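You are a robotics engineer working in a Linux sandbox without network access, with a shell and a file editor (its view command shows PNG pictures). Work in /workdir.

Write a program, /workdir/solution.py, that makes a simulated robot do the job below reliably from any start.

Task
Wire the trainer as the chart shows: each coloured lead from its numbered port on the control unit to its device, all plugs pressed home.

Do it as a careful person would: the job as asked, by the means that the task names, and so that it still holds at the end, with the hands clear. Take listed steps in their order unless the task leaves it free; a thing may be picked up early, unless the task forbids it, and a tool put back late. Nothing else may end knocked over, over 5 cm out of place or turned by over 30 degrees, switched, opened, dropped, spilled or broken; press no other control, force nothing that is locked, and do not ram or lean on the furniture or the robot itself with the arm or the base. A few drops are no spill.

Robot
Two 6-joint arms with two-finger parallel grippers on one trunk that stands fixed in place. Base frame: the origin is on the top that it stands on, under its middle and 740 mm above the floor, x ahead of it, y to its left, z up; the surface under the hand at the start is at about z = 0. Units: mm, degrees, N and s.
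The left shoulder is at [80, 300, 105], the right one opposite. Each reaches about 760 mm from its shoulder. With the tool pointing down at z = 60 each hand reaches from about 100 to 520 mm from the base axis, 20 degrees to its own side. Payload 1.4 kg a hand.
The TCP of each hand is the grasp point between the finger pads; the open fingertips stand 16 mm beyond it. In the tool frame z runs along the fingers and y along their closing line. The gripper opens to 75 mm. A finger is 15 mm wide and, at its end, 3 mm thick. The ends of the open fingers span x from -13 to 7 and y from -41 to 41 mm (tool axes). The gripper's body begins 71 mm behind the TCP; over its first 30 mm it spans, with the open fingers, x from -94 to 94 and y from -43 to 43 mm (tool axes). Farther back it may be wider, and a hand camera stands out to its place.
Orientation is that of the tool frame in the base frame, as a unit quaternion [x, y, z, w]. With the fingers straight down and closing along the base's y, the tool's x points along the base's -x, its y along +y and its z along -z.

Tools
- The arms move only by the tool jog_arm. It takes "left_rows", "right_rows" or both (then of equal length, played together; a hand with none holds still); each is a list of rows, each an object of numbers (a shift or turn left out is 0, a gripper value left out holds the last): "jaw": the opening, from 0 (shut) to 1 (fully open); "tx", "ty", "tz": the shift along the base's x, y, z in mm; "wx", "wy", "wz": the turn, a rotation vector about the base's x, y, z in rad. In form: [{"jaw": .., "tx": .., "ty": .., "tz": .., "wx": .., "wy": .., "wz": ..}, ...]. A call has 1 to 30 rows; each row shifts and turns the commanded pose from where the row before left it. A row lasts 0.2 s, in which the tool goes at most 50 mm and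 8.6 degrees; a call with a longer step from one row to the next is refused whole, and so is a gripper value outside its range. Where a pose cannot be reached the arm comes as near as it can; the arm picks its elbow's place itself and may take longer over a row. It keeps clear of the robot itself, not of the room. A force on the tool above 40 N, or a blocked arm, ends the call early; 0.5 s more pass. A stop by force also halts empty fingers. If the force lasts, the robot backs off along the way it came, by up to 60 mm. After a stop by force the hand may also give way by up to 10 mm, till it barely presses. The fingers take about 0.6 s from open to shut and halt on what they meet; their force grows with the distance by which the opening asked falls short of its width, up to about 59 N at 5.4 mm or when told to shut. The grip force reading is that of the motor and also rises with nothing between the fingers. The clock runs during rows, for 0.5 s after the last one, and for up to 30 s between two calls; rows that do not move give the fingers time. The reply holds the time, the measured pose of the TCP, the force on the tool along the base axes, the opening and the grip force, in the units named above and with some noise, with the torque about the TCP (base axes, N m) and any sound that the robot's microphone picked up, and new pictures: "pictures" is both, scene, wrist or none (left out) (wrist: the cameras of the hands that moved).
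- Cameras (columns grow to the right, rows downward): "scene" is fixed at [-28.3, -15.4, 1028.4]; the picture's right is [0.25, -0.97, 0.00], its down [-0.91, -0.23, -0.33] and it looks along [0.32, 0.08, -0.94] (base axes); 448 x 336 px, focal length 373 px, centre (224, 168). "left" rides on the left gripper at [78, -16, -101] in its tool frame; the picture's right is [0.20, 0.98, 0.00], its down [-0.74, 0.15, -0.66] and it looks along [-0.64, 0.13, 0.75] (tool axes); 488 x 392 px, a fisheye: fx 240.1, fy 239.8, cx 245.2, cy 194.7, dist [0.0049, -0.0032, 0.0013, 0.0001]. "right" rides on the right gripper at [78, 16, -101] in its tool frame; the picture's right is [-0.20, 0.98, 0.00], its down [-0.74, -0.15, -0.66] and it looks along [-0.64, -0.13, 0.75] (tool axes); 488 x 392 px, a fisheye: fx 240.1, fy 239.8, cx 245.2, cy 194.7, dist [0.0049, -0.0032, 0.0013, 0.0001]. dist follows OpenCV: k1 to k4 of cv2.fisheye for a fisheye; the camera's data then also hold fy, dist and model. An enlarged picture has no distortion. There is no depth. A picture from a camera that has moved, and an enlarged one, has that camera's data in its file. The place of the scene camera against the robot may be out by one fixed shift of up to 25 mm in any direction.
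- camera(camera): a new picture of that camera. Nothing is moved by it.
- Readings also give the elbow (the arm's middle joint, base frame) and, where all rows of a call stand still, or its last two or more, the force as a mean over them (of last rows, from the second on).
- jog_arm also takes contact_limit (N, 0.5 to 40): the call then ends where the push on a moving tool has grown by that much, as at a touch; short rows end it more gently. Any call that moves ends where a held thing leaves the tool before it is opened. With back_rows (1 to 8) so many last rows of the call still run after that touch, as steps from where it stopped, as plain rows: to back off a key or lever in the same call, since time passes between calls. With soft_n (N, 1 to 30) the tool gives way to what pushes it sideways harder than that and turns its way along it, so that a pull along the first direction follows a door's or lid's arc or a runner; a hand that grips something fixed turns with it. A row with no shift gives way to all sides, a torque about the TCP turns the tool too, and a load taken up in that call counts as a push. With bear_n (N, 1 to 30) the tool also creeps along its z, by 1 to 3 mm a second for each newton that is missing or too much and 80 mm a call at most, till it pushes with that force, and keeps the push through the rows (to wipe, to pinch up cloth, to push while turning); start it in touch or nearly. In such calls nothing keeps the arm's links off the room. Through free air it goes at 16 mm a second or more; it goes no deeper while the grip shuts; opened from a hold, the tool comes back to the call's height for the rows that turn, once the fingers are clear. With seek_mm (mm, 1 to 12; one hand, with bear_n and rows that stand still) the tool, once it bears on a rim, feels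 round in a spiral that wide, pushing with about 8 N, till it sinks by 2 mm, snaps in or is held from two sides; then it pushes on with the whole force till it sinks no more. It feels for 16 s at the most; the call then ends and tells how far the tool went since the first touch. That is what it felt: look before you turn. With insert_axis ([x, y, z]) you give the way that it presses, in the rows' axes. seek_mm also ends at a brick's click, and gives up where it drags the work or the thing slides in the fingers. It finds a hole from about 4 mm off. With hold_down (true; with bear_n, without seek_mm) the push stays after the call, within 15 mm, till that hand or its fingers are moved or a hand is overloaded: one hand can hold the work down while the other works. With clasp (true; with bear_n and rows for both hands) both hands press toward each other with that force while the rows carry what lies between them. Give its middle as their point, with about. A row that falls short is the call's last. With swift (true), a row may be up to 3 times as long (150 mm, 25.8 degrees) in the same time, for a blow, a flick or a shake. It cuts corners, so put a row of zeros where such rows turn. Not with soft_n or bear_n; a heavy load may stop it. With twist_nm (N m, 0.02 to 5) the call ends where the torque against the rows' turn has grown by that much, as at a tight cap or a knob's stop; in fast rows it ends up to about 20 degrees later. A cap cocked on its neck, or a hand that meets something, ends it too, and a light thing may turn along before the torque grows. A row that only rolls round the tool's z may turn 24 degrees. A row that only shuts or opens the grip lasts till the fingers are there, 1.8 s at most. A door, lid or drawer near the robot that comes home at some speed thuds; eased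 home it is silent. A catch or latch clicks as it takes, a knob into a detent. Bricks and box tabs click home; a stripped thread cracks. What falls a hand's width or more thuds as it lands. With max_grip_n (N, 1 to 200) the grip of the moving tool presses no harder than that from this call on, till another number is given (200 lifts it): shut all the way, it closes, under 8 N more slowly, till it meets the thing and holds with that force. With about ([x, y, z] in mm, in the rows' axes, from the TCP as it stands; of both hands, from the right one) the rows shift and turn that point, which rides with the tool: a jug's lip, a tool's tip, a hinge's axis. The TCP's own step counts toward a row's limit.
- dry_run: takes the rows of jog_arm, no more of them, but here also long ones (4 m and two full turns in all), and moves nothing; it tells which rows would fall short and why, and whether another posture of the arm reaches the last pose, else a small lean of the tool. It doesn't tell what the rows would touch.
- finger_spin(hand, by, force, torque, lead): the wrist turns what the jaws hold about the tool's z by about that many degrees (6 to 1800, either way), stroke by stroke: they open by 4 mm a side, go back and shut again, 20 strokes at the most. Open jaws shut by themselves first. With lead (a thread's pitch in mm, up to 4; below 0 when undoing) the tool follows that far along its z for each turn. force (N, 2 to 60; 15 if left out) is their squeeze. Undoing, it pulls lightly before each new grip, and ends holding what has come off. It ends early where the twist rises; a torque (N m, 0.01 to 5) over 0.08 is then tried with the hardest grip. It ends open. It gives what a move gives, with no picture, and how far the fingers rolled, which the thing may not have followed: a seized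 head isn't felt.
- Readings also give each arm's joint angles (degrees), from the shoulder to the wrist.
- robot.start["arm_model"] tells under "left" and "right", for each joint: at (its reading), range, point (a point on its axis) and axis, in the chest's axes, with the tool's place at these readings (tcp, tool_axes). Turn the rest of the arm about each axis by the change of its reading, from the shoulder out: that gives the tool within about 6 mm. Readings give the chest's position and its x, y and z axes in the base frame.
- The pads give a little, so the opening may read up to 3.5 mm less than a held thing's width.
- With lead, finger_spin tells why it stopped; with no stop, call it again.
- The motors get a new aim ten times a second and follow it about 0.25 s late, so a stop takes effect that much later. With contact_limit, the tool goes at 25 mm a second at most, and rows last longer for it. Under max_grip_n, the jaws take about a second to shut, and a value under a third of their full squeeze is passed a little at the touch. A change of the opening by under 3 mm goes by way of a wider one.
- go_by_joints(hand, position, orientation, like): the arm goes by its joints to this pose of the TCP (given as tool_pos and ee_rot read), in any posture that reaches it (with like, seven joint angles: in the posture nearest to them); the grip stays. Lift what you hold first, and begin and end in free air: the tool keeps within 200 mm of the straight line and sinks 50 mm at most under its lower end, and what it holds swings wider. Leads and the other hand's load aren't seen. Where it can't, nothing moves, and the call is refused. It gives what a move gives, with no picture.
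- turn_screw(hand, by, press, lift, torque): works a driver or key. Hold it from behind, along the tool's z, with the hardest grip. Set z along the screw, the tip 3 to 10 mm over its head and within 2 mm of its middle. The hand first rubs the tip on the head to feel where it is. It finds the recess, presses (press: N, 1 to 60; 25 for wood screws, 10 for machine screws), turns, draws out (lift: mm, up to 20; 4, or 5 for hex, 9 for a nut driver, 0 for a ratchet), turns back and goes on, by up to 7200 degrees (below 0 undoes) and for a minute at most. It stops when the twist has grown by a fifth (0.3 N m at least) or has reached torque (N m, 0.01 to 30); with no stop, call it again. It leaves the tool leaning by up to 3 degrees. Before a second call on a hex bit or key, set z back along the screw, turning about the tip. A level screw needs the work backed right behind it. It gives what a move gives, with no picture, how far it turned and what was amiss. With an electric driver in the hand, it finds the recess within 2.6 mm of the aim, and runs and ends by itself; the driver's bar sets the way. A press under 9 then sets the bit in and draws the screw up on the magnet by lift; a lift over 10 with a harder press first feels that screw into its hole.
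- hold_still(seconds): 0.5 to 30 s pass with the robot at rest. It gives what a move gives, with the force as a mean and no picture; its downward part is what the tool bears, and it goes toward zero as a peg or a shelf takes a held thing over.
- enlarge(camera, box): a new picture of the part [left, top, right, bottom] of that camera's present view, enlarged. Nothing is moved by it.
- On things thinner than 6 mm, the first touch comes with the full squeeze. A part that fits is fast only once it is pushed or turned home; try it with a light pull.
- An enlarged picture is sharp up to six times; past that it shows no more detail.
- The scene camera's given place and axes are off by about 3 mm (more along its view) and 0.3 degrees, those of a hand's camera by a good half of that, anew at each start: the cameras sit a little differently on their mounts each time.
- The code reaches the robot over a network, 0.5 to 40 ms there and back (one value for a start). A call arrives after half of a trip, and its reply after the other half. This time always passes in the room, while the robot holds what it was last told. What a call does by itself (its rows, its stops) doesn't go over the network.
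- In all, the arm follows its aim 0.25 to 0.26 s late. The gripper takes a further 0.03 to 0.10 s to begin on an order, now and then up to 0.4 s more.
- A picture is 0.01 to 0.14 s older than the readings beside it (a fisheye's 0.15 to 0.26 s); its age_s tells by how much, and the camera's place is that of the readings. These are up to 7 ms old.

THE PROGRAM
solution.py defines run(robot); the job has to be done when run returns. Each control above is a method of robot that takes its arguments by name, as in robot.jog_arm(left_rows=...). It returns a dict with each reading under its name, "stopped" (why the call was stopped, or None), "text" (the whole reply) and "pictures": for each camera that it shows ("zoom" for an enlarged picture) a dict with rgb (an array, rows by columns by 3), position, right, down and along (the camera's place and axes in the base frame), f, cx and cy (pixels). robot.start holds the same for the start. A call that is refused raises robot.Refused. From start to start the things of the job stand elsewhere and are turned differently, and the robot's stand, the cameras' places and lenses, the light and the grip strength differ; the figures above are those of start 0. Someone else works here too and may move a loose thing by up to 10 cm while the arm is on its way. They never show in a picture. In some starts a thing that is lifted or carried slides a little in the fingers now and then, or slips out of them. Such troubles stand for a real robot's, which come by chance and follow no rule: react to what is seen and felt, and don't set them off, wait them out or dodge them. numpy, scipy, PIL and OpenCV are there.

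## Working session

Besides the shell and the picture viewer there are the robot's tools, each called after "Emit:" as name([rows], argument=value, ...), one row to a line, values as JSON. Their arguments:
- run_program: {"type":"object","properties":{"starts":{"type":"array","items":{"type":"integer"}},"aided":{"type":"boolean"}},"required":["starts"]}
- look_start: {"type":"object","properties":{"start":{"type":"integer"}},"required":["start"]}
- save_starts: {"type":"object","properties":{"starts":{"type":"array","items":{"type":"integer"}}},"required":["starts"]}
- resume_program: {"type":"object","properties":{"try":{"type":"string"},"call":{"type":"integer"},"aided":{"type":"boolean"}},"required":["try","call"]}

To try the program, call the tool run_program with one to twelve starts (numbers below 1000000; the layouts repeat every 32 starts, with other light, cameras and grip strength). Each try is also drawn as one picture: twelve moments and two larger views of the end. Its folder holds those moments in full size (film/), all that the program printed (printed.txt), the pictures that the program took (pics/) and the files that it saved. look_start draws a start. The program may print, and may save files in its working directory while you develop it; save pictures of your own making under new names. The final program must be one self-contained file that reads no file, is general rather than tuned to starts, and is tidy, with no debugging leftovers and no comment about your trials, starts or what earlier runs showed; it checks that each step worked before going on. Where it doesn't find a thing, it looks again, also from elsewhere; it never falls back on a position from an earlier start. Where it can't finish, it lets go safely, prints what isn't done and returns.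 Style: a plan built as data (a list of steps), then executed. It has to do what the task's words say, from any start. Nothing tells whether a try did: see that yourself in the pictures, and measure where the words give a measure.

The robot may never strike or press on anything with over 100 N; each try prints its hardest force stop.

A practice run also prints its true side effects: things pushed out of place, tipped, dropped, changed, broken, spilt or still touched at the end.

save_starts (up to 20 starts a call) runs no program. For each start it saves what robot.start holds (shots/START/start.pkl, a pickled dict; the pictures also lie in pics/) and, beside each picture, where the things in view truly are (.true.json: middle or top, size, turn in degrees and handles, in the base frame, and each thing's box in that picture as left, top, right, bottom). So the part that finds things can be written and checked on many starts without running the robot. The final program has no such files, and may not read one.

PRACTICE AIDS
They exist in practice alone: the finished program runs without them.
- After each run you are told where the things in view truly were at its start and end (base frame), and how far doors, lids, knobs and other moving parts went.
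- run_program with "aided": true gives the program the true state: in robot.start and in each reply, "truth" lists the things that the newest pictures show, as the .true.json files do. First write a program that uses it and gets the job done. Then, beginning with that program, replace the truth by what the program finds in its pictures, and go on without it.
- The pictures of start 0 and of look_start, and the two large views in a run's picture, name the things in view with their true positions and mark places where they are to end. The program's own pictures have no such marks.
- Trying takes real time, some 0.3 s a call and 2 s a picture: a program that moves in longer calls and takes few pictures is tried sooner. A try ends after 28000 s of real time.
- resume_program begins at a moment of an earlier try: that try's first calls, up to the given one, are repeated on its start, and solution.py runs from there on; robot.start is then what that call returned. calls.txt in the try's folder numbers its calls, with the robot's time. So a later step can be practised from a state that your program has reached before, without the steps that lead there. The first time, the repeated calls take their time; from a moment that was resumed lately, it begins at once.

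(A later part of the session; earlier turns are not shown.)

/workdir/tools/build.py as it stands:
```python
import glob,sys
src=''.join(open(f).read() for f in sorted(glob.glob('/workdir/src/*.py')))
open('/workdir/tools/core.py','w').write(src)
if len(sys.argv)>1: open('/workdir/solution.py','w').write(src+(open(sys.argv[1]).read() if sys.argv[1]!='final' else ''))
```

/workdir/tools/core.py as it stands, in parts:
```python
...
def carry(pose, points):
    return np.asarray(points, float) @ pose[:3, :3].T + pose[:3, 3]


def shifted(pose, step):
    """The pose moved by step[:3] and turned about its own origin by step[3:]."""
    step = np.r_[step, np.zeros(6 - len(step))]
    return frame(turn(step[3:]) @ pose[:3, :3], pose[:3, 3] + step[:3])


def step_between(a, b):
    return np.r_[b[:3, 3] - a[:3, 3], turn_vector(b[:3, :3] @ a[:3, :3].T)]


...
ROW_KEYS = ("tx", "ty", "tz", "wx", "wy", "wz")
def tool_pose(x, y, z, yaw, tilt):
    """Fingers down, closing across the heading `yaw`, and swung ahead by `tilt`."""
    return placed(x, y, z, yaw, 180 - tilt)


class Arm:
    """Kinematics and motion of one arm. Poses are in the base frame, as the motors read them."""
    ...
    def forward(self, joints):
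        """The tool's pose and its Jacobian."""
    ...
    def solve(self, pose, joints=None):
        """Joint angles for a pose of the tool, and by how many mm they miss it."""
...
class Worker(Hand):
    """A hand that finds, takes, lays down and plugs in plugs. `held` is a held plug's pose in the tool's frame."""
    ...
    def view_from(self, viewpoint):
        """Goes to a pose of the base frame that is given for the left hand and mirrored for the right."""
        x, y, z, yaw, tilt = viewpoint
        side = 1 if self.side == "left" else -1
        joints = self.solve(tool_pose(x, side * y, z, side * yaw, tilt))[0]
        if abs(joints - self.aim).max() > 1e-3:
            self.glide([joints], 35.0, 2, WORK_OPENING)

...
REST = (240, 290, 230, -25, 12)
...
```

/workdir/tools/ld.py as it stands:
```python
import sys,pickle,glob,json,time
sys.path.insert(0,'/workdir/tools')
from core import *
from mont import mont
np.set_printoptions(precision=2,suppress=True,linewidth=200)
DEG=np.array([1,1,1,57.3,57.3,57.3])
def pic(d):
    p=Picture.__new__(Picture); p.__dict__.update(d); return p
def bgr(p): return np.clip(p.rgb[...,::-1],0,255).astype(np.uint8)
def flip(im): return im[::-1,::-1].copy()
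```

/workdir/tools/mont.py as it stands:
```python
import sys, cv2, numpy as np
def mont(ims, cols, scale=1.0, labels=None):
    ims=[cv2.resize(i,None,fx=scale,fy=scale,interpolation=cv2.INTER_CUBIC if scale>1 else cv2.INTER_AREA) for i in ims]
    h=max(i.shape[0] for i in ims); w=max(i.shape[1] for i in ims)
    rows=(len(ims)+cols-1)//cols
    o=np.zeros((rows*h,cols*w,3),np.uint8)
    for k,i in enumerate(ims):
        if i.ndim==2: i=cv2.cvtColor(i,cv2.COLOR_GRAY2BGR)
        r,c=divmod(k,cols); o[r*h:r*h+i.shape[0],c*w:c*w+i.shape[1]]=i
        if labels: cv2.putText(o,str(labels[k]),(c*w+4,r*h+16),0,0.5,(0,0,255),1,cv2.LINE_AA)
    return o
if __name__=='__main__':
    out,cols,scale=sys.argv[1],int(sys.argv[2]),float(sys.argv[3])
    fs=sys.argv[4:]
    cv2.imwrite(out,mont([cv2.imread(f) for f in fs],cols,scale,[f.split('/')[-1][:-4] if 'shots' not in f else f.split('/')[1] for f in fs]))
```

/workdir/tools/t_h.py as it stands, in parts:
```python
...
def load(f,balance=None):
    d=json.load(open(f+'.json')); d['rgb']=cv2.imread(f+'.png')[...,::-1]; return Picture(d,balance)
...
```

```bash
cd /workdir && cut -c1-900 runs/029_start3/log.txt
```

```text
(280, 284, 50, -18, 35) [ -0.8 -33.  148.9  30.6  79.3 -15.6] 4.8541348960976457e-05
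DRY {'stopped': None, 'text': 'every row is in reach', 'every row is in reach': ''}
time_s: 6.7
left_tool_pos: [282.9, 285.2, 47.3]
left_ee_rot: [0.152, 0.944, -0.042, 0.291]
left_wrist_force: [0.4, -0.3, 0.4]
left_mean force: [0.57, -0.66, 0.43]
left_moment: [0.0, 0.02, 0.02]
left_grip_width: 28.3
left_gripper_force: 0.1
left_joint angles: [-0.6, -31.2, 0.0, 148.6, 29.8, 80.0, -15.9]
left_elbow: [-57.3, 299.0, 330.9]
right_tool_pos: [262.5, -291.8, 233.7]
right_ee_rot: [-0.207, 0.967, 0.012, 0.149]
right_wrist_force: [1.1, -0.6, 0.6]
right_mean force: [0.84, -0.19, 0.52]
right_moment: [-0.01, -0.04, 0.0]
right_grip_width: 28.3
right_gripper_force: 0.0
right_joint angles: [3.4, -15.5, 0.0, 91.7, 87.1, 86.1, -20.2]
right_elbow: [9.0, -303.0, 359.1]
left joints allow a turn about the tool's z of: [110.0, -150.0]
chest position: [-0.0, 0.0, 104.9]
chest axes: [[1.0, 0.0, 0.0], [0.0, 1.0, 0.0], [0.0, 0.0, 1.0]] ['stopped', 'text', 'time_s', 'left_tool_pos', 'left_ee_rot', 'left_wrist_force', 'left_mean force', 'left_moment', 'left_grip_width', 'left_gripper_force', 'left_joint angles', 'left_elbow', 'right_tool_pos', 'right_ee_rot', 'right_wrist_force', 'right_mean force', 'right_moment', 'right_grip_width', 'right_gripper_force', 'right_joint angles', 'right_elbow', "left joints allow a turn about the tool's z of", 'chest position', 'chest axes', 'pictures'] [ 0.3  1.7 -0.4 -0.6  0.7 -0.3]
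(255, 284, 100, -18, 35) [ -1.  -41.2 140.5  47.2  79.2 -15.7] 0.0002601054358735024
DRY {'stopped': None, 'text': "left hand would fall short: row 1 (row 1: the arm would meet the robot's body; short by 39.0 mm and 0.0 degrees; no clear posture reaches the last pose from here; it does with the tool turned by [-12.0, 4.0, -9.0] degrees about the base axes)", 'left hand would fall short': "row 1 (row 1: the arm would meet the robot's body; short by 39.0 mm and 0.0 degrees; no clear posture reaches the last pose from here; it does with the tool turned by [-12.0, 4.0, -9.0] degrees about the base axes)"}
time_s: 7.7
left_tool_pos: [273.8, 284.8, 53.1]
left_ee_rot: [0.15, 0.944, -0.043, 0.29]
left_wrist_force: [0.5, -0.1, -1.5]
left_moment: [0.05, 0.0, -0.04]
left_grip_width: 28.3
left_gripper_force: 0.0
left_joint angles: [-0.5, -34.3, 0.0, 148.4, 33.1, 80.0, -15.6]
left_elbow: [-68.8, 299.0, 323.1]
left hand out of reach, approached as far as the arm can: row 2 (row 2: the arm would meet the robot's body; short by 19.0 mm and 0.0 degrees)
right_tool_pos: [262.5, -291.7, 233.7]
right_ee_rot: [-0.207, 0.967, 0.012, 0.149]
right_wrist_force: [0.3, -0.6, 0.0]
right_moment: [0.02, -0.02, -0.01]
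right_grip_width: 28.3
right_gripper_force: 0.2
right_joint angles: [3.4, -15.5, 0.0, 91.7, 87.1, 86.1, -20.2]
right_elbow: [9.0, -303.0, 359.1]
left joints allow a turn about the tool's z of: [110.0, -150.0]
chest position: [-0.0, 0.0, 104.9]
chest axes: [[1.0, 0.0, 0.0], [0.0, 1.0, 0.0], [0.0, 0.0, 1.0]] ['stopped', 'text', 'time_s', 'left_tool_pos', 'left_ee_rot', 'left_wrist_force', 'left_moment', 'left_grip_width', 'left_gripper_force', 'left_joint angles', 'left_elbow', 'left hand out of reach, approached as far as the arm can', 'right_tool_pos', 'right_ee_rot', 'right_wrist_force', 'right_moment', 'right_grip_width', 'right_gripper_force', 'right_joint angles', 'right_elbow', "left joints allow a turn about the tool's z of", 'chest position', 'chest axes', 'pictures'] [  0.5   6.9   7.9 -14.1   0.8   0.1]
(240, 284, 160, -18, 35) [ -1.1 -41.8 126.7  61.6  79.2 -15.8] 3.3275524903144423e-06
DRY {'stopped': None, 'text': "left hand would fall short: row 1 (row 1: the arm would meet the robot's body; short by 61.0 mm and 0.0 degrees; another posture of the arm reaches the last pose)", 'left hand would fall short': "row 1 (row 1: the arm would meet the robot's body; short by 61.0 mm and 0.0 degrees; another posture of the arm reaches the last pose)"}
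time_s: 8.5
left_tool_pos: [273.7, 284.8, 54.1]
left_ee_rot: [0.15, 0.944, -0.043, 0.289]
left_wrist_force: [0.4, -0.5, -1.6]
left_moment: [0.02, -0.05, -0.02]
left_grip_width: 28.3
left_gripper_force: 0.1
left_joint angles: [-0.5, -34.3, 0.0, 148.2, 33.4, 80.0, -15.6]
left_elbow: [-68.8, 299.0, 323.1]
left hand out of reach, approached as far as the arm can: row 1 (row 1: the arm would meet the robot's body; short by 19.0 mm and 0.0 degrees)
right_tool_pos: [262.5, -291.7, 233.7]
right_ee_rot: [-0.207, 0.967, 0.013, 0.148]
right_wrist_force: [0.1, -0.4, 0.4]
right_moment: [0.0, -0.05, -0.03]
right_grip_width: 28.3
right_gripper_force: 0.1
right_joint angles: [3.4, -15.5, 0.0, 91.7, 87.1, 86.1, -20.2]
right_elbow: [9.0, -303.0, 359.1]
left joints allow a turn about the tool's z of: [110.0, 0.0]
chest position: [-0.0, 0.0, 104.9]
chest axes: [[1.0, 0.0, 0.0], [0.0, 1.0, 0.0], [0.0, 0.0, 1.0]] ['stopped', 'text', 'time_s', 'left_tool_pos', 'left_ee_rot', 'left_wrist_force', 'left_moment', 'left_grip_width', 'left_gripper_force', 'left_joint angles', 'left_elbow', 'left hand out of reach, approached as far as the arm can', 'right_tool_pos', 'right_ee_rot', 'right_wrist_force', 'right_moment', 'right_grip_width', 'right_gripper_force', 'right_joint angles', 'right_elbow', "left joints allow a turn about the tool's z of", 'chest position', 'chest axes', 'pictures'] [  0.6   7.5  21.4 -28.1   0.9   0.2]
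(300, 284, 100, 0, 35) [  5.  -30.3 136.5  38.9  92.9   4.1] 0.00017688391174600407
DRY {'stopped': None, 'text': 'every row is in reach', 'every row is in reach': ''}
time_s: 10.3
left_tool_pos: [314.2, 281.8, 12.2]
left_ee_rot: [0.002, 0.963, -0.004, 0.27]
left_wrist_force: [-17.4, -1.0, 28.1]
left_mean force: [-17.94, 0.25, 27.95]
left_moment: [0.37, 0.21, 0.2]
left_grip_width: 28.2
left_gripper_force: 0.0
left_joint angles: [4.6, -16.6, 0.0, 148.2, 17.2, 91.9, 3.9]
left_elbow: [5.0, 303.9, 358.1]
right_tool_pos: [262.3, -291.7, 233.5]
right_ee_rot: [-0.207, 0.967, 0.013, 0.148]
right_wrist_force: [0.1, -0.2, 0.2]
right_mean force: [0.27, -0.24, 0.66]
right_moment: [-0.01, -0.01, 0.0]
right_grip_width: 28.3
right_gripper_force: 0.1
right_joint angles: [3.4, -15.5, 0.0, 91.7, 87.1, 86.1, -20.2]
right_elbow: [9.0, -303.0, 359.1]
left joints allow a turn about the tool's z of: [130.0, -120.0]
chest position: [-0.0, 0.0, 104.9]
chest axes: [[1.0, 0.0, 0.0003], [0.0, 1.0, 0.0003], [-0.0003, -0.0003, 1.0]] ['stopped', 'text', 'time_s', 'left_tool_pos', 'left_ee_rot', 'left_wrist_force', 'left_mean force', 'left_moment', 'left_grip_width', 'left_gripper_force', 'left_joint angles', 'left_elbow', 'right_tool_pos', 'right_ee_rot', 'right_wrist_force', 'right_mean force', 'right_moment', 'right_grip_width', 'right_gripper_force', 'right_joint angles', 'right_elbow', "left joints allow a turn about the tool's z of", 'chest position', 'chest axes', 'pictures'] [ -0.4  13.6  11.7 -21.7  -1.   -0.2]
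[ -0.2   1.5  22.7 -24.6   0.5   0.6] [[-148.  173.]
 [ -88.  118.]
 [   2.  175.]
 [ -88.   88.]
 [   2.  178.]
 [-118.  118.]]
time_s: 13.1
left_tool_pos: [268.4, 288.8, 230.8]
left_ee_rot: [0.211, 0.964, -0.012, 0.159]
left_wrist_force: [0.2, 0.3, -0.8]
left_moment: [-0.01, -0.05, 0.06]
left_grip_width: 28.3
left_gripper_force: 0.1
left_joint angles: [4.1, -15.8, 0.0, 92.8, 85.0, 86.1, -19.9]
left_elbow: [7.9, 304.0, 359.0]
right_tool_pos: [262.2, -291.6, 233.3]
right_ee_rot: [-0.208, 0.967, 0.013, 0.148]
right_wrist_force: [1.2, -0.4, 0.1]
right_moment: [-0.01, -0.04, -0.04]
right_grip_width: 28.3
right_gripper_force: 0.1
right_joint angles: [3.5, -15.5, 0.0, 91.8, 87.1, 86.1, -20.2]
right_elbow: [9.0, -303.0, 359.1]
chest position: [-0.0, 0.0, 104.9]
chest axes: [[1.0, 0.0, 0.0], [0.0, 1.0, 0.0], [0.0, 0.0, 1.0]]
```

```bash
cd /workdir && cat > tools/x.py <<'E'

import pickle
def run(robot):
    L=Worker(robot,'left'); R=Worker(robot,'right')
    out=[]; rng=np.random.default_rng(0)
    for H,O,sg,N in ((L,R,1,900),(R,L,-1,400)):
        O.view_from(REST); H.view_from((400,170,120,0,35))
        a=H.forward(H.aim)[0]; n=0
        while n<N:
            tilt=35 if rng.random()<0.75 else 0
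            p=(rng.uniform(170,520),sg*rng.uniform(-250,480),rng.choice([20,20,50,100,160]),rng.uniform(-110,110) if rng.random()<0.5 else rng.normal(0,20),tilt)
            b=tool_pose(*p); j,miss=H.solve(b,H.aim)
            if miss>0.1: continue
            n+=1
            d=robot.dry_run(**{H.side+'_rows':[dict(zip(ROW_KEYS,step_between(a,b).tolist()))]})
            out.append((H.side,a,b,p,j,d['text']))
    pickle.dump(out,open('dry.pkl','wb'))
E
python3 tools/build.py tools/x.py
```

```text
(no output)
```

Emit:
run_program(starts=[3])

```text
start 3: the program ran to its end; ended at 69 s after 1304 calls; force stops 0; side effects: none; picture: runs/030_start3/film.png
truly, at the start (base frame, mm): red patch lead middle [291.0, 166.0, 3.0]; red plug middle [415.0, 177.0, 8.0], turned -104.0 degrees; red plug middle [396.0, 99.0, 8.0], turned -104.0 degrees; yellow patch lead middle [254.0, -187.0, 3.0]; yellow plug middle [378.0, -175.0, 8.0], turned -103.0 degrees; yellow plug middle [359.0, -253.0, 8.0], turned -103.0 degrees; blue patch lead middle [194.0, 353.0, 3.0]; blue plug middle [318.0, 353.0, 8.0], turned -108.0 degrees; blue plug middle [293.0, 277.0, 8.0], turned -108.0 degrees; green patch lead middle [249.0, -30.0, 3.0]; green plug middle [361.0, 24.0, 8.0], turned -83.0 degrees; green plug middle [371.0, -56.0, 8.0], turned -83.0 degrees; yellow block middle [405.0, -465.0, 13.0], turned -69.0 degrees; red block middle [305.0, -475.0, 13.0], turned -99.0 degrees; wiring chart middle [625.0, 39.0, 188.0], turned -90.0 degrees; upper arm link middle [392.0, -627.0, 162.0], turned to 0.0 degrees (shut 0.0, open 90.0)
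truly, at the end (base frame, mm): red patch lead middle [291.0, 166.0, 3.0]; red plug middle [415.0, 177.0, 8.0], turned -104.0 degrees; red plug middle [396.0, 99.0, 8.0], turned -104.0 degrees; yellow patch lead middle [254.0, -187.0, 3.0]; yellow plug middle [378.0, -175.0, 8.0], turned -103.0 degrees; yellow plug middle [359.0, -253.0, 8.0], turned -103.0 degrees; blue patch lead middle [194.0, 353.0, 3.0]; blue plug middle [318.0, 353.0, 8.0], turned -108.0 degrees; blue plug middle [293.0, 277.0, 8.0], turned -108.0 degrees; green patch lead middle [249.0, -30.0, 3.0]; green plug middle [361.0, 24.0, 8.0], turned -83.0 degrees; green plug middle [371.0, -56.0, 8.0], turned -83.0 degrees; wiring chart middle [625.0, 39.0, 188.0], turned -90.0 degrees; yellow block middle [405.0, -465.0, 13.0], turned -69.0 degrees; red block middle [305.0, -475.0, 13.0], turned -99.0 degrees
truly, parts that move: upper arm link turns from 0 (shut) to 90 (open) degrees: 0 at the start, 0 to 0 on the way, 0 at the end; arm turret turns from -30 (shut) to 90 (open) degrees: -0 at the start, -0 to -0 on the way, -0 at the end
```

```bash
cd /workdir && python3 - <<'E'
import pickle,re,collections
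D=pickle.load(open('runs/030_start3/dry.pkl','rb'))
c=collections.Counter((d[0],re.sub(r'-?[\d.]+','#',d[5])[:230]) for d in D)
for k,v in c.most_common(): print(v,k)
E
```

```text
851 ('left', 'every row is in reach')
379 ('right', 'every row is in reach')
37 ('left', "left hand would fall short: row # (row #: the arm would meet the robot's body; short by # mm and # degrees; no clear posture reaches the last pose from here; it does with the tool turned by [#, #, #] degrees about the base axes)")
12 ('right', "right hand would fall short: row # (row #: the arm would meet the robot's body; short by # mm and # degrees; no clear posture reaches the last pose from here; it does with the tool turned by [#, #, #] degrees about the base axes)")
6 ('left', 'left hand would fall short: row # (row #: the arm would meet the other arm; short by # mm and # degrees; no clear posture reaches the last pose from here; it does with the tool turned by [#, #, #] degrees about the base axes)')
4 ('right', 'right hand would fall short: row # (row #: the arm would meet the other arm; short by # mm and # degrees; no clear posture reaches the last pose from here; it does with the tool turned by [#, #, #] degrees about the base axes)')
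3 ('left', "left hand would fall short: row # (row #: the arm would meet the robot's body; short by # mm and # degrees; another posture of the arm reaches the last pose)")
3 ('left', "left hand would fall short: row # (row #: the arm would meet the robot's body; short by # mm and # degrees; no clear posture reaches the last pose from here)")
3 ('right', "right hand would fall short: row # (row #: the arm would meet the robot's body; short by # mm and # degrees; no clear posture reaches the last pose from here)")
2 ('right', "right hand would fall short: row # (row #: the arm would meet the robot's body; short by # mm and # degrees; another posture of the arm reaches the last pose)")
```

```bash
cd /workdir && cat > tools/t_dry.py <<'E'
from ld import *
import re
np.set_printoptions(precision=0,suppress=True,linewidth=200)
D=pickle.load(open('/workdir/runs/030_start3/dry.pkl','rb'))
class R: start=pickle.load(open('/workdir/shots/3/start.pkl','rb'))
H={k:Arm(R,k) for k in ('left','right')}
print(H['left'].pivots,H['left'].home[:3,3])
for side,a,b,p,j,t in D:
    if 'short by' in t:
        mm,deg=map(float,re.search(r'short by ([\d.]+) mm and ([\d.]+)',t).groups())
        s=step_between(a,b); B=shifted(a,s*(1-mm/np.linalg.norm(s[:3])))
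        jj=H[side].solve(B,j)[0]; sh=H[side].pivots[0]
        pts=carry(B,[(0,0,0),(94,0,-86),(0,0,-186)])-sh
        print(side[0],'oth' if 'other arm' in t else 'body',np.array(p),int(mm),np.degrees(jj),np.hypot(pts[:,0],pts[:,1]),pts[:,2]+sh[2], carry(B,(94,0,-86)))
E
cd tools && python3 t_dry.py
```

```text
[[ 60. 300.  64.]
 [ 80. 300. 105.]
 [192. 299. 344.]
 [444. 296. 355.]
 [482. 296. 280.]
 [443. 296. 245.]] [397. 294. 115.]
l body [180. 275.  20.   4.  35.] 40 [ 25. -52. 157.  43. 106.  24.] [159.  56.  67.] [ 35.  52. 188.] [ 87. 252.  52.]
l body [228. 390.  50.   9.  35.] 79 [ -9. -36. 146.  35.  89.  -2.] [217.  91. 110.] [ 69.  86. 222.] [149. 316.  86.]
l body [268. 283.  50.  -4.  35.] 6 [  6. -36. 150.  31.  91.   2.] [213.  87. 107.] [ 52.  69. 205.] [146. 288.  69.]
l body [195. 320.  20. -29.   0.] 47 [  6. -16. 138.  52.  89. -19.] [170.  84. 151.] [ 37. 113. 222.] [136. 335. 113.]
l oth [ 337. -141.  100.    7.   35.] 14 [ 63.  51.  39.  77. 122.  65.] [511. 467. 472.] [101. 117. 253.] [ 214. -141.  117.]
l body [182. 471.  20.  37.  35.] 134 [-16. -38. 150.  33.  95.   7.] [209.  84. 103.] [ 55.  71. 207.] [143. 314.  71.]
l body [196. 249.  20.  -5.  35.] 34 [ 29. -46. 157.  37. 103.  20.] [176.  65.  79.] [ 34.  51. 186.] [ 99. 248.  51.]
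l body [217. 358.  20.  24.  35.] 51 [ -2. -42. 155.  33. 100.  15.] [191.  73.  90.] [ 38.  55. 191.] [131. 281.  55.]
l body [171. 400.  20.  26.   0.] 77 [-18. -18. 138.  52.  89.   2.] [169.  65. 144.] [ 43. 115. 227.] [123. 314. 115.]
l body [178. 168.  20. -22.  35.] 35 [ 50. -37. 154.  32. 107.  26.] [199.  95. 109.] [ 34.  51. 187.] [ 90. 210.  51.]
l body [229. 359.  50.  -5.  35.] 75 [ -3. -36. 146.  35.  86.  -5.] [218.  92. 112.] [ 70.  86. 222.] [151. 313.  86.]
l body [212. 320. 100.  16.  35.] 21 [  4. -49. 142.  53. 100.  15.] [169.  52.  68.] [102. 118. 254.] [106. 276. 118.]
l body [199. 179.  20. -20.  35.] 28 [ 44. -36. 154.  30. 105.  22.] [205.  95. 110.] [ 32.  49. 185.] [103. 216.  49.]
l body [ 192. -122.   20.   28.   35.] 18 [ 78.  45.  66.  79. 124. 109.] [432. 466. 458.] [ 25.  41. 177.] [  90. -165.   41.]
l body [246. 272. 100.  -7.  35.] 11 [ 11. -41. 141.  46.  93.   4.] [198.  73.  92.] [101. 118. 254.] [130. 279. 118.]
l body [213. 297.  50. -17.  35.] 75 [ 11. -36. 145.  36.  90.  -0.] [216.  90. 110.] [ 72.  89. 225.] [148. 283.  89.]
l body [197. 206.  20. -34.  35.] 53 [ 30. -37. 152.  30.  92.   4.] [211.  85. 104.] [ 43.  60. 196.] [131. 253.  60.]
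l body [188. 363.  50.  35.  35.] 52 [ -1. -48. 151.  46. 106.  23.] [168.  63.  75.] [ 62.  79. 215.] [115. 269.  79.]
l body [230. 219.  50. -20.  35.] 22 [ 27. -38. 149.  34.  95.   8.] [208.  84. 103.] [ 58.  75. 210.] [129. 252.  75.]
l body [182. 436.  20.  45.  35.] 97 [-14. -42. 153.  36. 101.  16.] [192.  75.  91.] [ 47.  64. 199.] [135. 296.  64.]
l body [227. 411.  20.  24.  35.] 60 [-18. -37. 153.  28.  91.   1.] [211.  84. 104.] [ 39.  56. 192.] [141. 323.  56.]
l body [202. 286. 100.   1.  35.] 31 [ 16. -48. 142.  52.  99.  14.] [171.  52.  69.] [103. 119. 255.] [102. 269. 119.]
l body [170. -20.  20. -23.  35.] 10 [ 78.   6. 125.  28. 118.  50.] [335. 266. 274.] [ 23.  40. 176.] [60. 34. 40.]
l oth [ 345. -179.  100.  -24.   35.] 23 [ 62.  46.  49.  57. 111.  34.] [540. 444. 458.] [101. 118. 254.] [ 232. -109.  118.]
l body [248. 258. 100. -24.  35.] 12 [ 10. -39. 140.  45.  83. -10.] [204.  82. 100.] [101. 118. 254.] [142. 300. 118.]
l body [177. 285.  50.   7.  35.] 50 [ 23. -49. 151.  47. 106.  25.] [164.  61.  73.] [ 63.  80. 216.] [ 95. 249.  80.]
l body [176. 424. 100.   1.  35.] 123 [-13. -40. 139.  47.  83. -10.] [200.  77.  96.] [107. 124. 260.] [131. 330. 124.]
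l body [ 174. -182.   20.   10.   35.] 40 [ 81.  47.  62.  71. 125.  89.] [469. 468. 466.] [ 29.  46. 182.] [  70. -168.   46.]
l oth [ 318. -213.   20.  -17.   35.] 15 [ 67.  57.  45.  54. 116.  45.] [563. 485. 496.] [ 24.  40. 176.] [ 200. -164.   40.]
l body [ 181. -227.   20.   -8.   35.] 49 [ 80.  49.  58.  61. 123.  69.] [506. 470. 474.] [ 31.  47. 183.] [  79. -170.   47.]
l body [191. 389. 100.  11.  35.] 93 [ -6. -42. 140.  47.  91.   2.] [196.  70.  90.] [106. 123. 258.] [130. 305. 123.]
l body [191. 239.  20. -27.  35.] 73 [ 24. -37. 151.  32.  93.   5.] [211.  85. 105.] [ 50.  67. 203.] [135. 259.  67.]
l body [241. 185.  20. -14.  35.] 4 [ 38. -31. 154.  24. 104.  21.] [217. 105. 121.] [ 22.  39. 174.] [122. 215.  39.]
l body [177. 287.  50. -11.  35.] 91 [ 19. -40. 146.  40.  97.  10.] [202.  80.  98.] [ 74.  91. 227.] [130. 261.  91.]
l oth [ 315. -170.  100.  -19.   35.] 7 [ 66.  45.  50.  59. 115.  42.] [529. 445. 457.] [100. 117. 253.] [ 197. -124.  117.]
l body [216. 167.  20. -42.  35.] 13 [ 38. -34. 155.  24.  89.  -1.] [214.  88. 107.] [ 26.  43. 179.] [130. 247.  43.]
l body [241. 393.  20.  -6.  35.] 14 [-34. -31. 153.  30.  69. -34.] [206. 114. 124.] [ 25.  41. 177.] [123. 394.  41.]
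l body [176. 463.  20. -11.  35.] 164 [-16. -35. 147.  35.  77. -19.] [215. 101. 117.] [ 63.  79. 215.] [147. 351.  79.]
l body [215. 303.  20. -12.   0.] 20 [  4. -11. 137.  52.  90.  -7.] [170.  75. 161.] [ 28. 109. 214.] [134. 311. 109.]
l body [208. 255.  20.   3.  35.] 30 [ 27. -43. 156.  36. 107.  25.] [181.  77.  90.] [ 33.  49. 185.] [106. 238.  49.]
l body [202. 165.  20. -25.  35.] 27 [ 46. -33. 153.  27. 103.  20.] [214. 101. 116.] [ 32.  49. 185.] [108. 212.  49.]
l oth [ 286. -228.   20.  -16.   35.] 35 [ 70.  54.  51.  54. 118.  49.] [549. 477. 487.] [ 28.  45. 181.] [ 173. -163.   45.]
l body [218. 281.  20. -10.  35.] 59 [ 15. -37. 152.  31.  94.   6.] [209.  84. 103.] [ 45.  62. 197.] [138. 269.  62.]
l body [236. 391.  20.   7.  35.] 50 [-18. -36. 153.  28.  83. -10.] [211.  88. 106.] [ 37.  54. 189.] [138. 340.  54.]
l oth [ 266. -233.   50.  -28.   35.] 34 [ 71.  48.  54.  51. 114.  40.] [546. 458. 471.] [ 56.  72. 208.] [ 163. -146.   72.]
l body [187. 315.  50. -20.  35.] 107 [ 11. -36. 144.  37.  89.  -1.] [217.  90. 110.] [ 78.  95. 230.] [149. 284.  95.]
l body [196. 335.  50. -28.  35.] 103 [  4. -36. 144.  38.  82. -12.] [216.  94. 112.] [ 77.  93. 229.] [153. 311.  93.]
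l body [233. 417.  20.  -4.  35.] 16 [-42. -29. 152.  31.  66. -40.] [210. 127. 135.] [ 25.  42. 177.] [116. 414.  42.]
l body [187. -32.  20. -17.  35.] 6 [ 77.  11. 119.  31. 120.  55.] [353. 292. 299.] [ 22.  38. 174.] [70.  8. 38.]
r body [ 188. -326.   50.   21.   35.] 111 [  9. -36. 144.  37.  88.  -3.] [217.  91. 111.] [ 78.  95. 231.] [ 151. -290.   95.]
r oth [292. 188. 100.  32.  35.] 11 [ 68.  42.  56.  52. 110.  31.] [532. 431. 446.] [101. 117. 253.] [187. 112. 117.]
r body [ 172. -238.   20.   22.   35.] 83 [ 28. -39. 151.  34.  98.  11.] [204.  82. 100.] [ 52.  69. 205.] [ 124. -248.   69.]
r body [ 187. -172.  100.   62.   35.] 24 [ 34. -40. 140.  47.  78. -17.] [198.  82.  98.] [102. 119. 255.] [ 138. -275.  119.]
r body [ 179. -277.   50.   13.   35.] 86 [ 20. -40. 146.  39.  97.  10.] [203.  80.  98.] [ 74.  90. 226.] [ 129. -260.   90.]
r oth [276. 205.  50.  29.  35.] 4 [ 71.  47.  58.  47. 112.  36.] [546. 453. 466.] [ 51.  67. 203.] [167. 140.  67.]
r oth [296. 220.  50.  50.  35.] 15 [ 67.  46.  60.  40. 100.  15.] [560. 440. 459.] [ 53.  69. 205.] [216. 112.  69.]
r body [ 230. -259.  100.   16.   35.] 26 [ 16. -41. 140.  46.  91.   2.] [200.  74.  93.] [103. 119. 255.] [ 130. -277.  119.]
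r body [ 188. -419.   20.   16.   35.] 140 [-10. -35. 147.  34.  79. -16.] [216.  98. 115.] [ 61.  78. 213.] [ 151. -338.   78.]
r body [ 237. -274.  100.   29.   35.] 21 [  5. -40. 140.  47.  78. -17.] [198.  82.  99.] [102. 119. 255.] [ 141. -318.  119.]
r body [ 177. -294.   50.  -27.   35.] 7 [ 27. -56. 153.  61. 118.  49.] [123.  67.  63.] [ 52.  68. 204.] [  70. -234.   68.]
r body [ 179. -311.   50.   22.    0.] 55 [  8. -20. 134.  59.  90.  -9.] [165.  65. 142.] [ 64. 138. 249.] [ 124. -312.  138.]
r body [ 176. -440.   20.   11.   35.] 162 [-10. -35. 147.  35.  81. -13.] [216.  96. 114.] [ 64.  81. 217.] [ 150. -334.   81.]
r body [ 174. -330.   50.   -1.   35.] 106 [ 12. -41. 146.  40.  97.  10.] [200.  78.  96.] [ 76.  93. 228.] [ 132. -270.   93.]
r body [ 183. -321.   20.   -7.    0.] 50 [  1. -18. 139.  53.  90.   6.] [162.  61. 142.] [ 38. 113. 223.] [ 119. -285.  113.]
r oth [272. 189.  20.  -5.  35.] 11 [ 72.  59.  41.  71. 124.  75.] [525. 499. 501.] [ 23.  39. 175.] [150. 190.  39.]
r body [ 241. -222.   20.   24.   35.] 9 [ 23. -37. 157.  25.  90.   0.] [205.  79.  98.] [ 25.  41. 177.] [ 132. -269.   41.]
r body [ 238. -266.   20.   24.   35.] 36 [ 11. -36. 153.  28.  85.  -7.] [211.  87. 106.] [ 37.  53. 189.] [ 147. -293.   53.]
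r body [ 187. -359.   50.  -14.   35.] 98 [  6. -41. 147.  40.  99.  13.] [198.  78.  96.] [ 73.  90. 226.] [ 134. -275.   90.]
r body [ 192. -330.   20.   28.   35.] 110 [  6. -36. 148.  33.  84.  -9.] [216.  93. 111.] [ 59.  76. 211.] [ 152. -304.   76.]
r body [ 218. -345.   20.  -22.   35.] 45 [  1. -42. 155.  34. 101.  16.] [189.  72.  89.] [ 37.  53. 189.] [ 128. -276.   53.]
```

```bash
cd /workdir/tools && cat > t_dry.py <<'E'
from ld import *
import re
np.set_printoptions(precision=0,suppress=True,linewidth=200)
D=pickle.load(open('/workdir/runs/030_start3/dry.pkl','rb'))
class R: start=pickle.load(open('/workdir/shots/3/start.pkl','rb'))
H={k:Arm(R,k) for k in ('left','right')}
M=np.diag([1,-1,1,1.]); Bd=[];Free=[];Oth=[]
for side,a,b,p,j,t in D:
    m=(lambda T:T) if side=='left' else (lambda T:M@T@M)
    if 'short by' in t:
        mm,deg=map(float,re.search(r'short by ([\d.]+) mm and ([\d.]+)',t).groups())
        s=step_between(a,b); B=m(shifted(a,s*(1-mm/np.linalg.norm(s[:3]))))
        (Bd if B[1,3]>100 else Oth).append(B)
    else: Free.append(m(b))
Bd=np.array(Bd);Free=np.array(Free);Oth=np.array(Oth)
def dist(T,c,bx,h):
    P=T[:,:3,:3]@c+T[:,:3,3]
    return np.linalg.norm(np.c_[P[:,0]-bx,P[:,1]-300,np.maximum(P[:,2]-h,0)],axis=1)
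res=[]
for cx in range(30,130,10):
 for cy in (-30,-20,-10,0,10):
  for cz in range(-150,-60,10):
   for bx in (40,50,60,70,80):
    for h in (60,80,100,120):
        c=np.array([cx,cy,cz]); d=dist(Bd,c,bx,h); res.append(((dist(Free,c,bx,h)<d.max()).sum(),d.std(),cx,cy,cz,bx,h,d.min(),d.max()))
for r in sorted(res)[:5]+sorted(res,key=lambda r:r[1])[:5]: print(np.array(r))
c=np.array([78,-16,-101]); 
for h in (60,80,105):
    d=dist(Bd,c,60,h); print(h,np.sort(d)[[0,5,25,-5,-1]],(dist(Free,c,60,h)<d.max()).sum())
print(np.c_[Oth[:,:3,3],Oth[:,:3,:3]@[0,0,-186]+Oth[:,:3,3],Oth[:,:3,:3]@c+Oth[:,:3,3]])
F=Free[Free[:,1,3]<-130]; print(len(F),F[:,1,3].min())
E
python3 t_dry.py; cd ..; cut -c1-200 runs/028_start2/log.txt | grep -v '^    out\|^    jaws' | sed -n '1,150p' | awk '/^STEP/||/TROUBLE/||/heard/||/STOP/||/PLAN/||/depth/||/LOOK/' 
```

```text
[  17.    9.   90.  -20. -130.   40.  100.   75.  114.]
[  17.    9.   80.  -20. -130.   40.  100.   77.  120.]
[  17.   11.   80.  -10. -110.   40.   80.   74.  127.]
[  17.   11.   90.  -10. -100.   40.   60.   73.  126.]
[  17.   11.   70.  -10. -110.   50.   80.   73.  125.]
[ 27.   7. 110. -20. -90.  40.  60.  77. 119.]
[  33.    7.  100.  -20. -100.   40.   80.   78.  120.]
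[ 27.   7. 100. -20. -90.  40.  60.  80. 124.]
[  34.    7.   90.  -20. -100.   40.   80.   81.  126.]
[  22.    7.  100.  -20. -110.   40.   80.   76.  116.]
60 [ 73.  88. 104. 114. 120.] 20
80 [ 72.  85.  96. 110. 119.] 28
105 [ 72.  80.  90. 110. 119.] 45
[[ 339. -127.  101.  233. -139.  253.  220. -157.  139.]
 [ 202. -107.   25.  107. -156.  177.  101. -177.   63.]
 [ 177.  -14.   23.   79.   26.  176.   59.   17.   61.]
 [ 349. -157.  101.  250. -116.  254.  230. -125.  139.]
 [ 195. -149.   29.   90. -165.  182.   77. -183.   67.]
 [ 321. -199.   24.  219. -170.  176.  200. -181.   62.]
 [ 204. -185.   31.   98. -172.  183.   81. -186.   69.]
 [ 317. -163.  100.  215. -130.  253.  196. -140.  138.]
 [ 296. -195.   28.  192. -168.  181.  174. -180.   66.]
 [ 276. -201.   56.  180. -155.  208.  160. -163.   94.]
 [ 191.  -28.   22.   89.    2.  174.   70.   -9.   60.]
 [ 295. -177.  101.  204. -122.  253.  182. -128.  139.]
 [ 277. -201.   51.  184. -149.  203.  163. -156.   89.]
 [ 300. -206.   53.  229. -126.  205.  207. -126.   91.]
 [ 276. -179.   23.  170. -189.  175.  156. -206.   61.]]
58 -231.51390817172694
PLAN L:r1 L:gl(-70,120,0) R:g4 L:br(-70,-30,0) L:b3 R:bVA L:gCO L:yl(-70,120,0) R:rMO R:y2 L:yBE
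STEP 1 L:r1 call 33 t 28 real 77
    75 ['heard: snap'] 'snap'
STEP 2 L:gl(-70,120,0) call 94 t 91 real 137
STEP 3 R:g4 call 133 t 125 real 175
    168 ['heard: snap'] 'snap'
STEP 4 L:br(-70,-30,0) call 185 t 168 real 224
PLAN L:b3 R:bVA L:gCO L:yl(-70,120,0) R:rMO R:y2 L:yBE
STEP 5 L:b3 call 225 t 205 real 269
    280 ['heard: snap'] 'snap'
PLAN L:gCO R:bVA L:yl(-70,120,0) R:rMO R:y2 L:yBE
STEP 6 L:gCO call 298 t 268 real 346
    334 ['heard: snap'] 'snap'
PLAN R:br(-105,-90,0)(-42, 35, 0) R:bVA R:yl(-175,90,0) R:rr(-70,-180,0) L:y2 R:rMO L:yBE
STEP 7 R:br(-105,-90,0)(-42, 35, 0) call 353 t 315 real 410
STEP 8 R:bVA call 386 t 350 real 459
    428 ['heard: snap'] 'snap'
PLAN L:yl(-70,120,0) R:rMO R:y2 L:yBE
STEP 9 L:yl(-70,120,0) call 447 t 399 real 534
PLAN R:rr(-210,-90,0) R:y2 R:rMO L:yBE
STEP 10 R:rr(-210,-90,0) call 487 t 438 real 597
PLAN R:y2 L:yBE R:rMO
STEP 11 R:y2 call 526 t 474 real 653
  TROUBLE 616 the pin does not find socket 2
PLAN L:y2 L:yBE R:rMO
STEP 12 L:y2 call 626 t 566 real 797
  TROUBLE 631 the hand does not get over the yellow plug
PLAN R:y2 L:yBE R:rMO
STEP 13 R:y2 call 639 t 580 real 811
  TROUBLE 729 the pin does not find socket 2
PLAN L:y2 L:yBE R:rMO
STEP 14 L:y2 call 739 t 666 real 948
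    776 ['heard: snap'] 'snap'
STEP 15 L:yBE call 792 t 714 real 1015
    LOOK FAILED 819 left (42, np.float64(0.45)) (-35.7,276.1,53.9|-180)
    LOOK FAILED 824 left (38, np.float64(0.45)) (-39.0,278.5,50.7|-179)
    LOOK FAILED 829 left (36, np.float64(0.43)) (-35.7,278.5,53.5|-180)
    LOOK FAILED 834 left (29, np.float64(0.45)) (-36.0,279.7,51.9|-179)
    LOOK FAILED 839 left (22, np.float64(0.37)) (-33.4,279.2,51.9|-179)
    LOOK FAILED 844 left (39, np.float64(0.46)) (-40.0,279.9,50.6|-180)
    LOOK FAILED 849 left (22, np.float64(0.37)) (-32.8,278.7,52.4|-179)
    LOOK FAILED 854 left (35, np.float64(0.44)) (-39.6,279.0,49.4|-179)
    LOOK FAILED 859 left (37, np.float64(0.48)) (-39.0,280.6,50.9|-179)
    LOOK FAILED 864 left (28, np.float64(0.44)) (-33.0,280.6,52.0|-180)
    866 ['heard: snap'] 'snap'
    LOOK FAILED 868 left (16, np.float64(0.42)) (-26.5,281.0,51.2|-180)
STEP 16 R:rMO call 881 t 797 real 1127
   STOP 899 stopped in row 1 (right hand): the force on the tool passed its limit at 40 N (the readings are from after the stop); the commanded pose is now the me
  TROUBLE 901 the lead is caught and holds the hand back
PLAN R:rMO
STEP 17 R:rMO call 910 t 823 real 1158
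  TROUBLE 914 the hand does not get over the red plug
```

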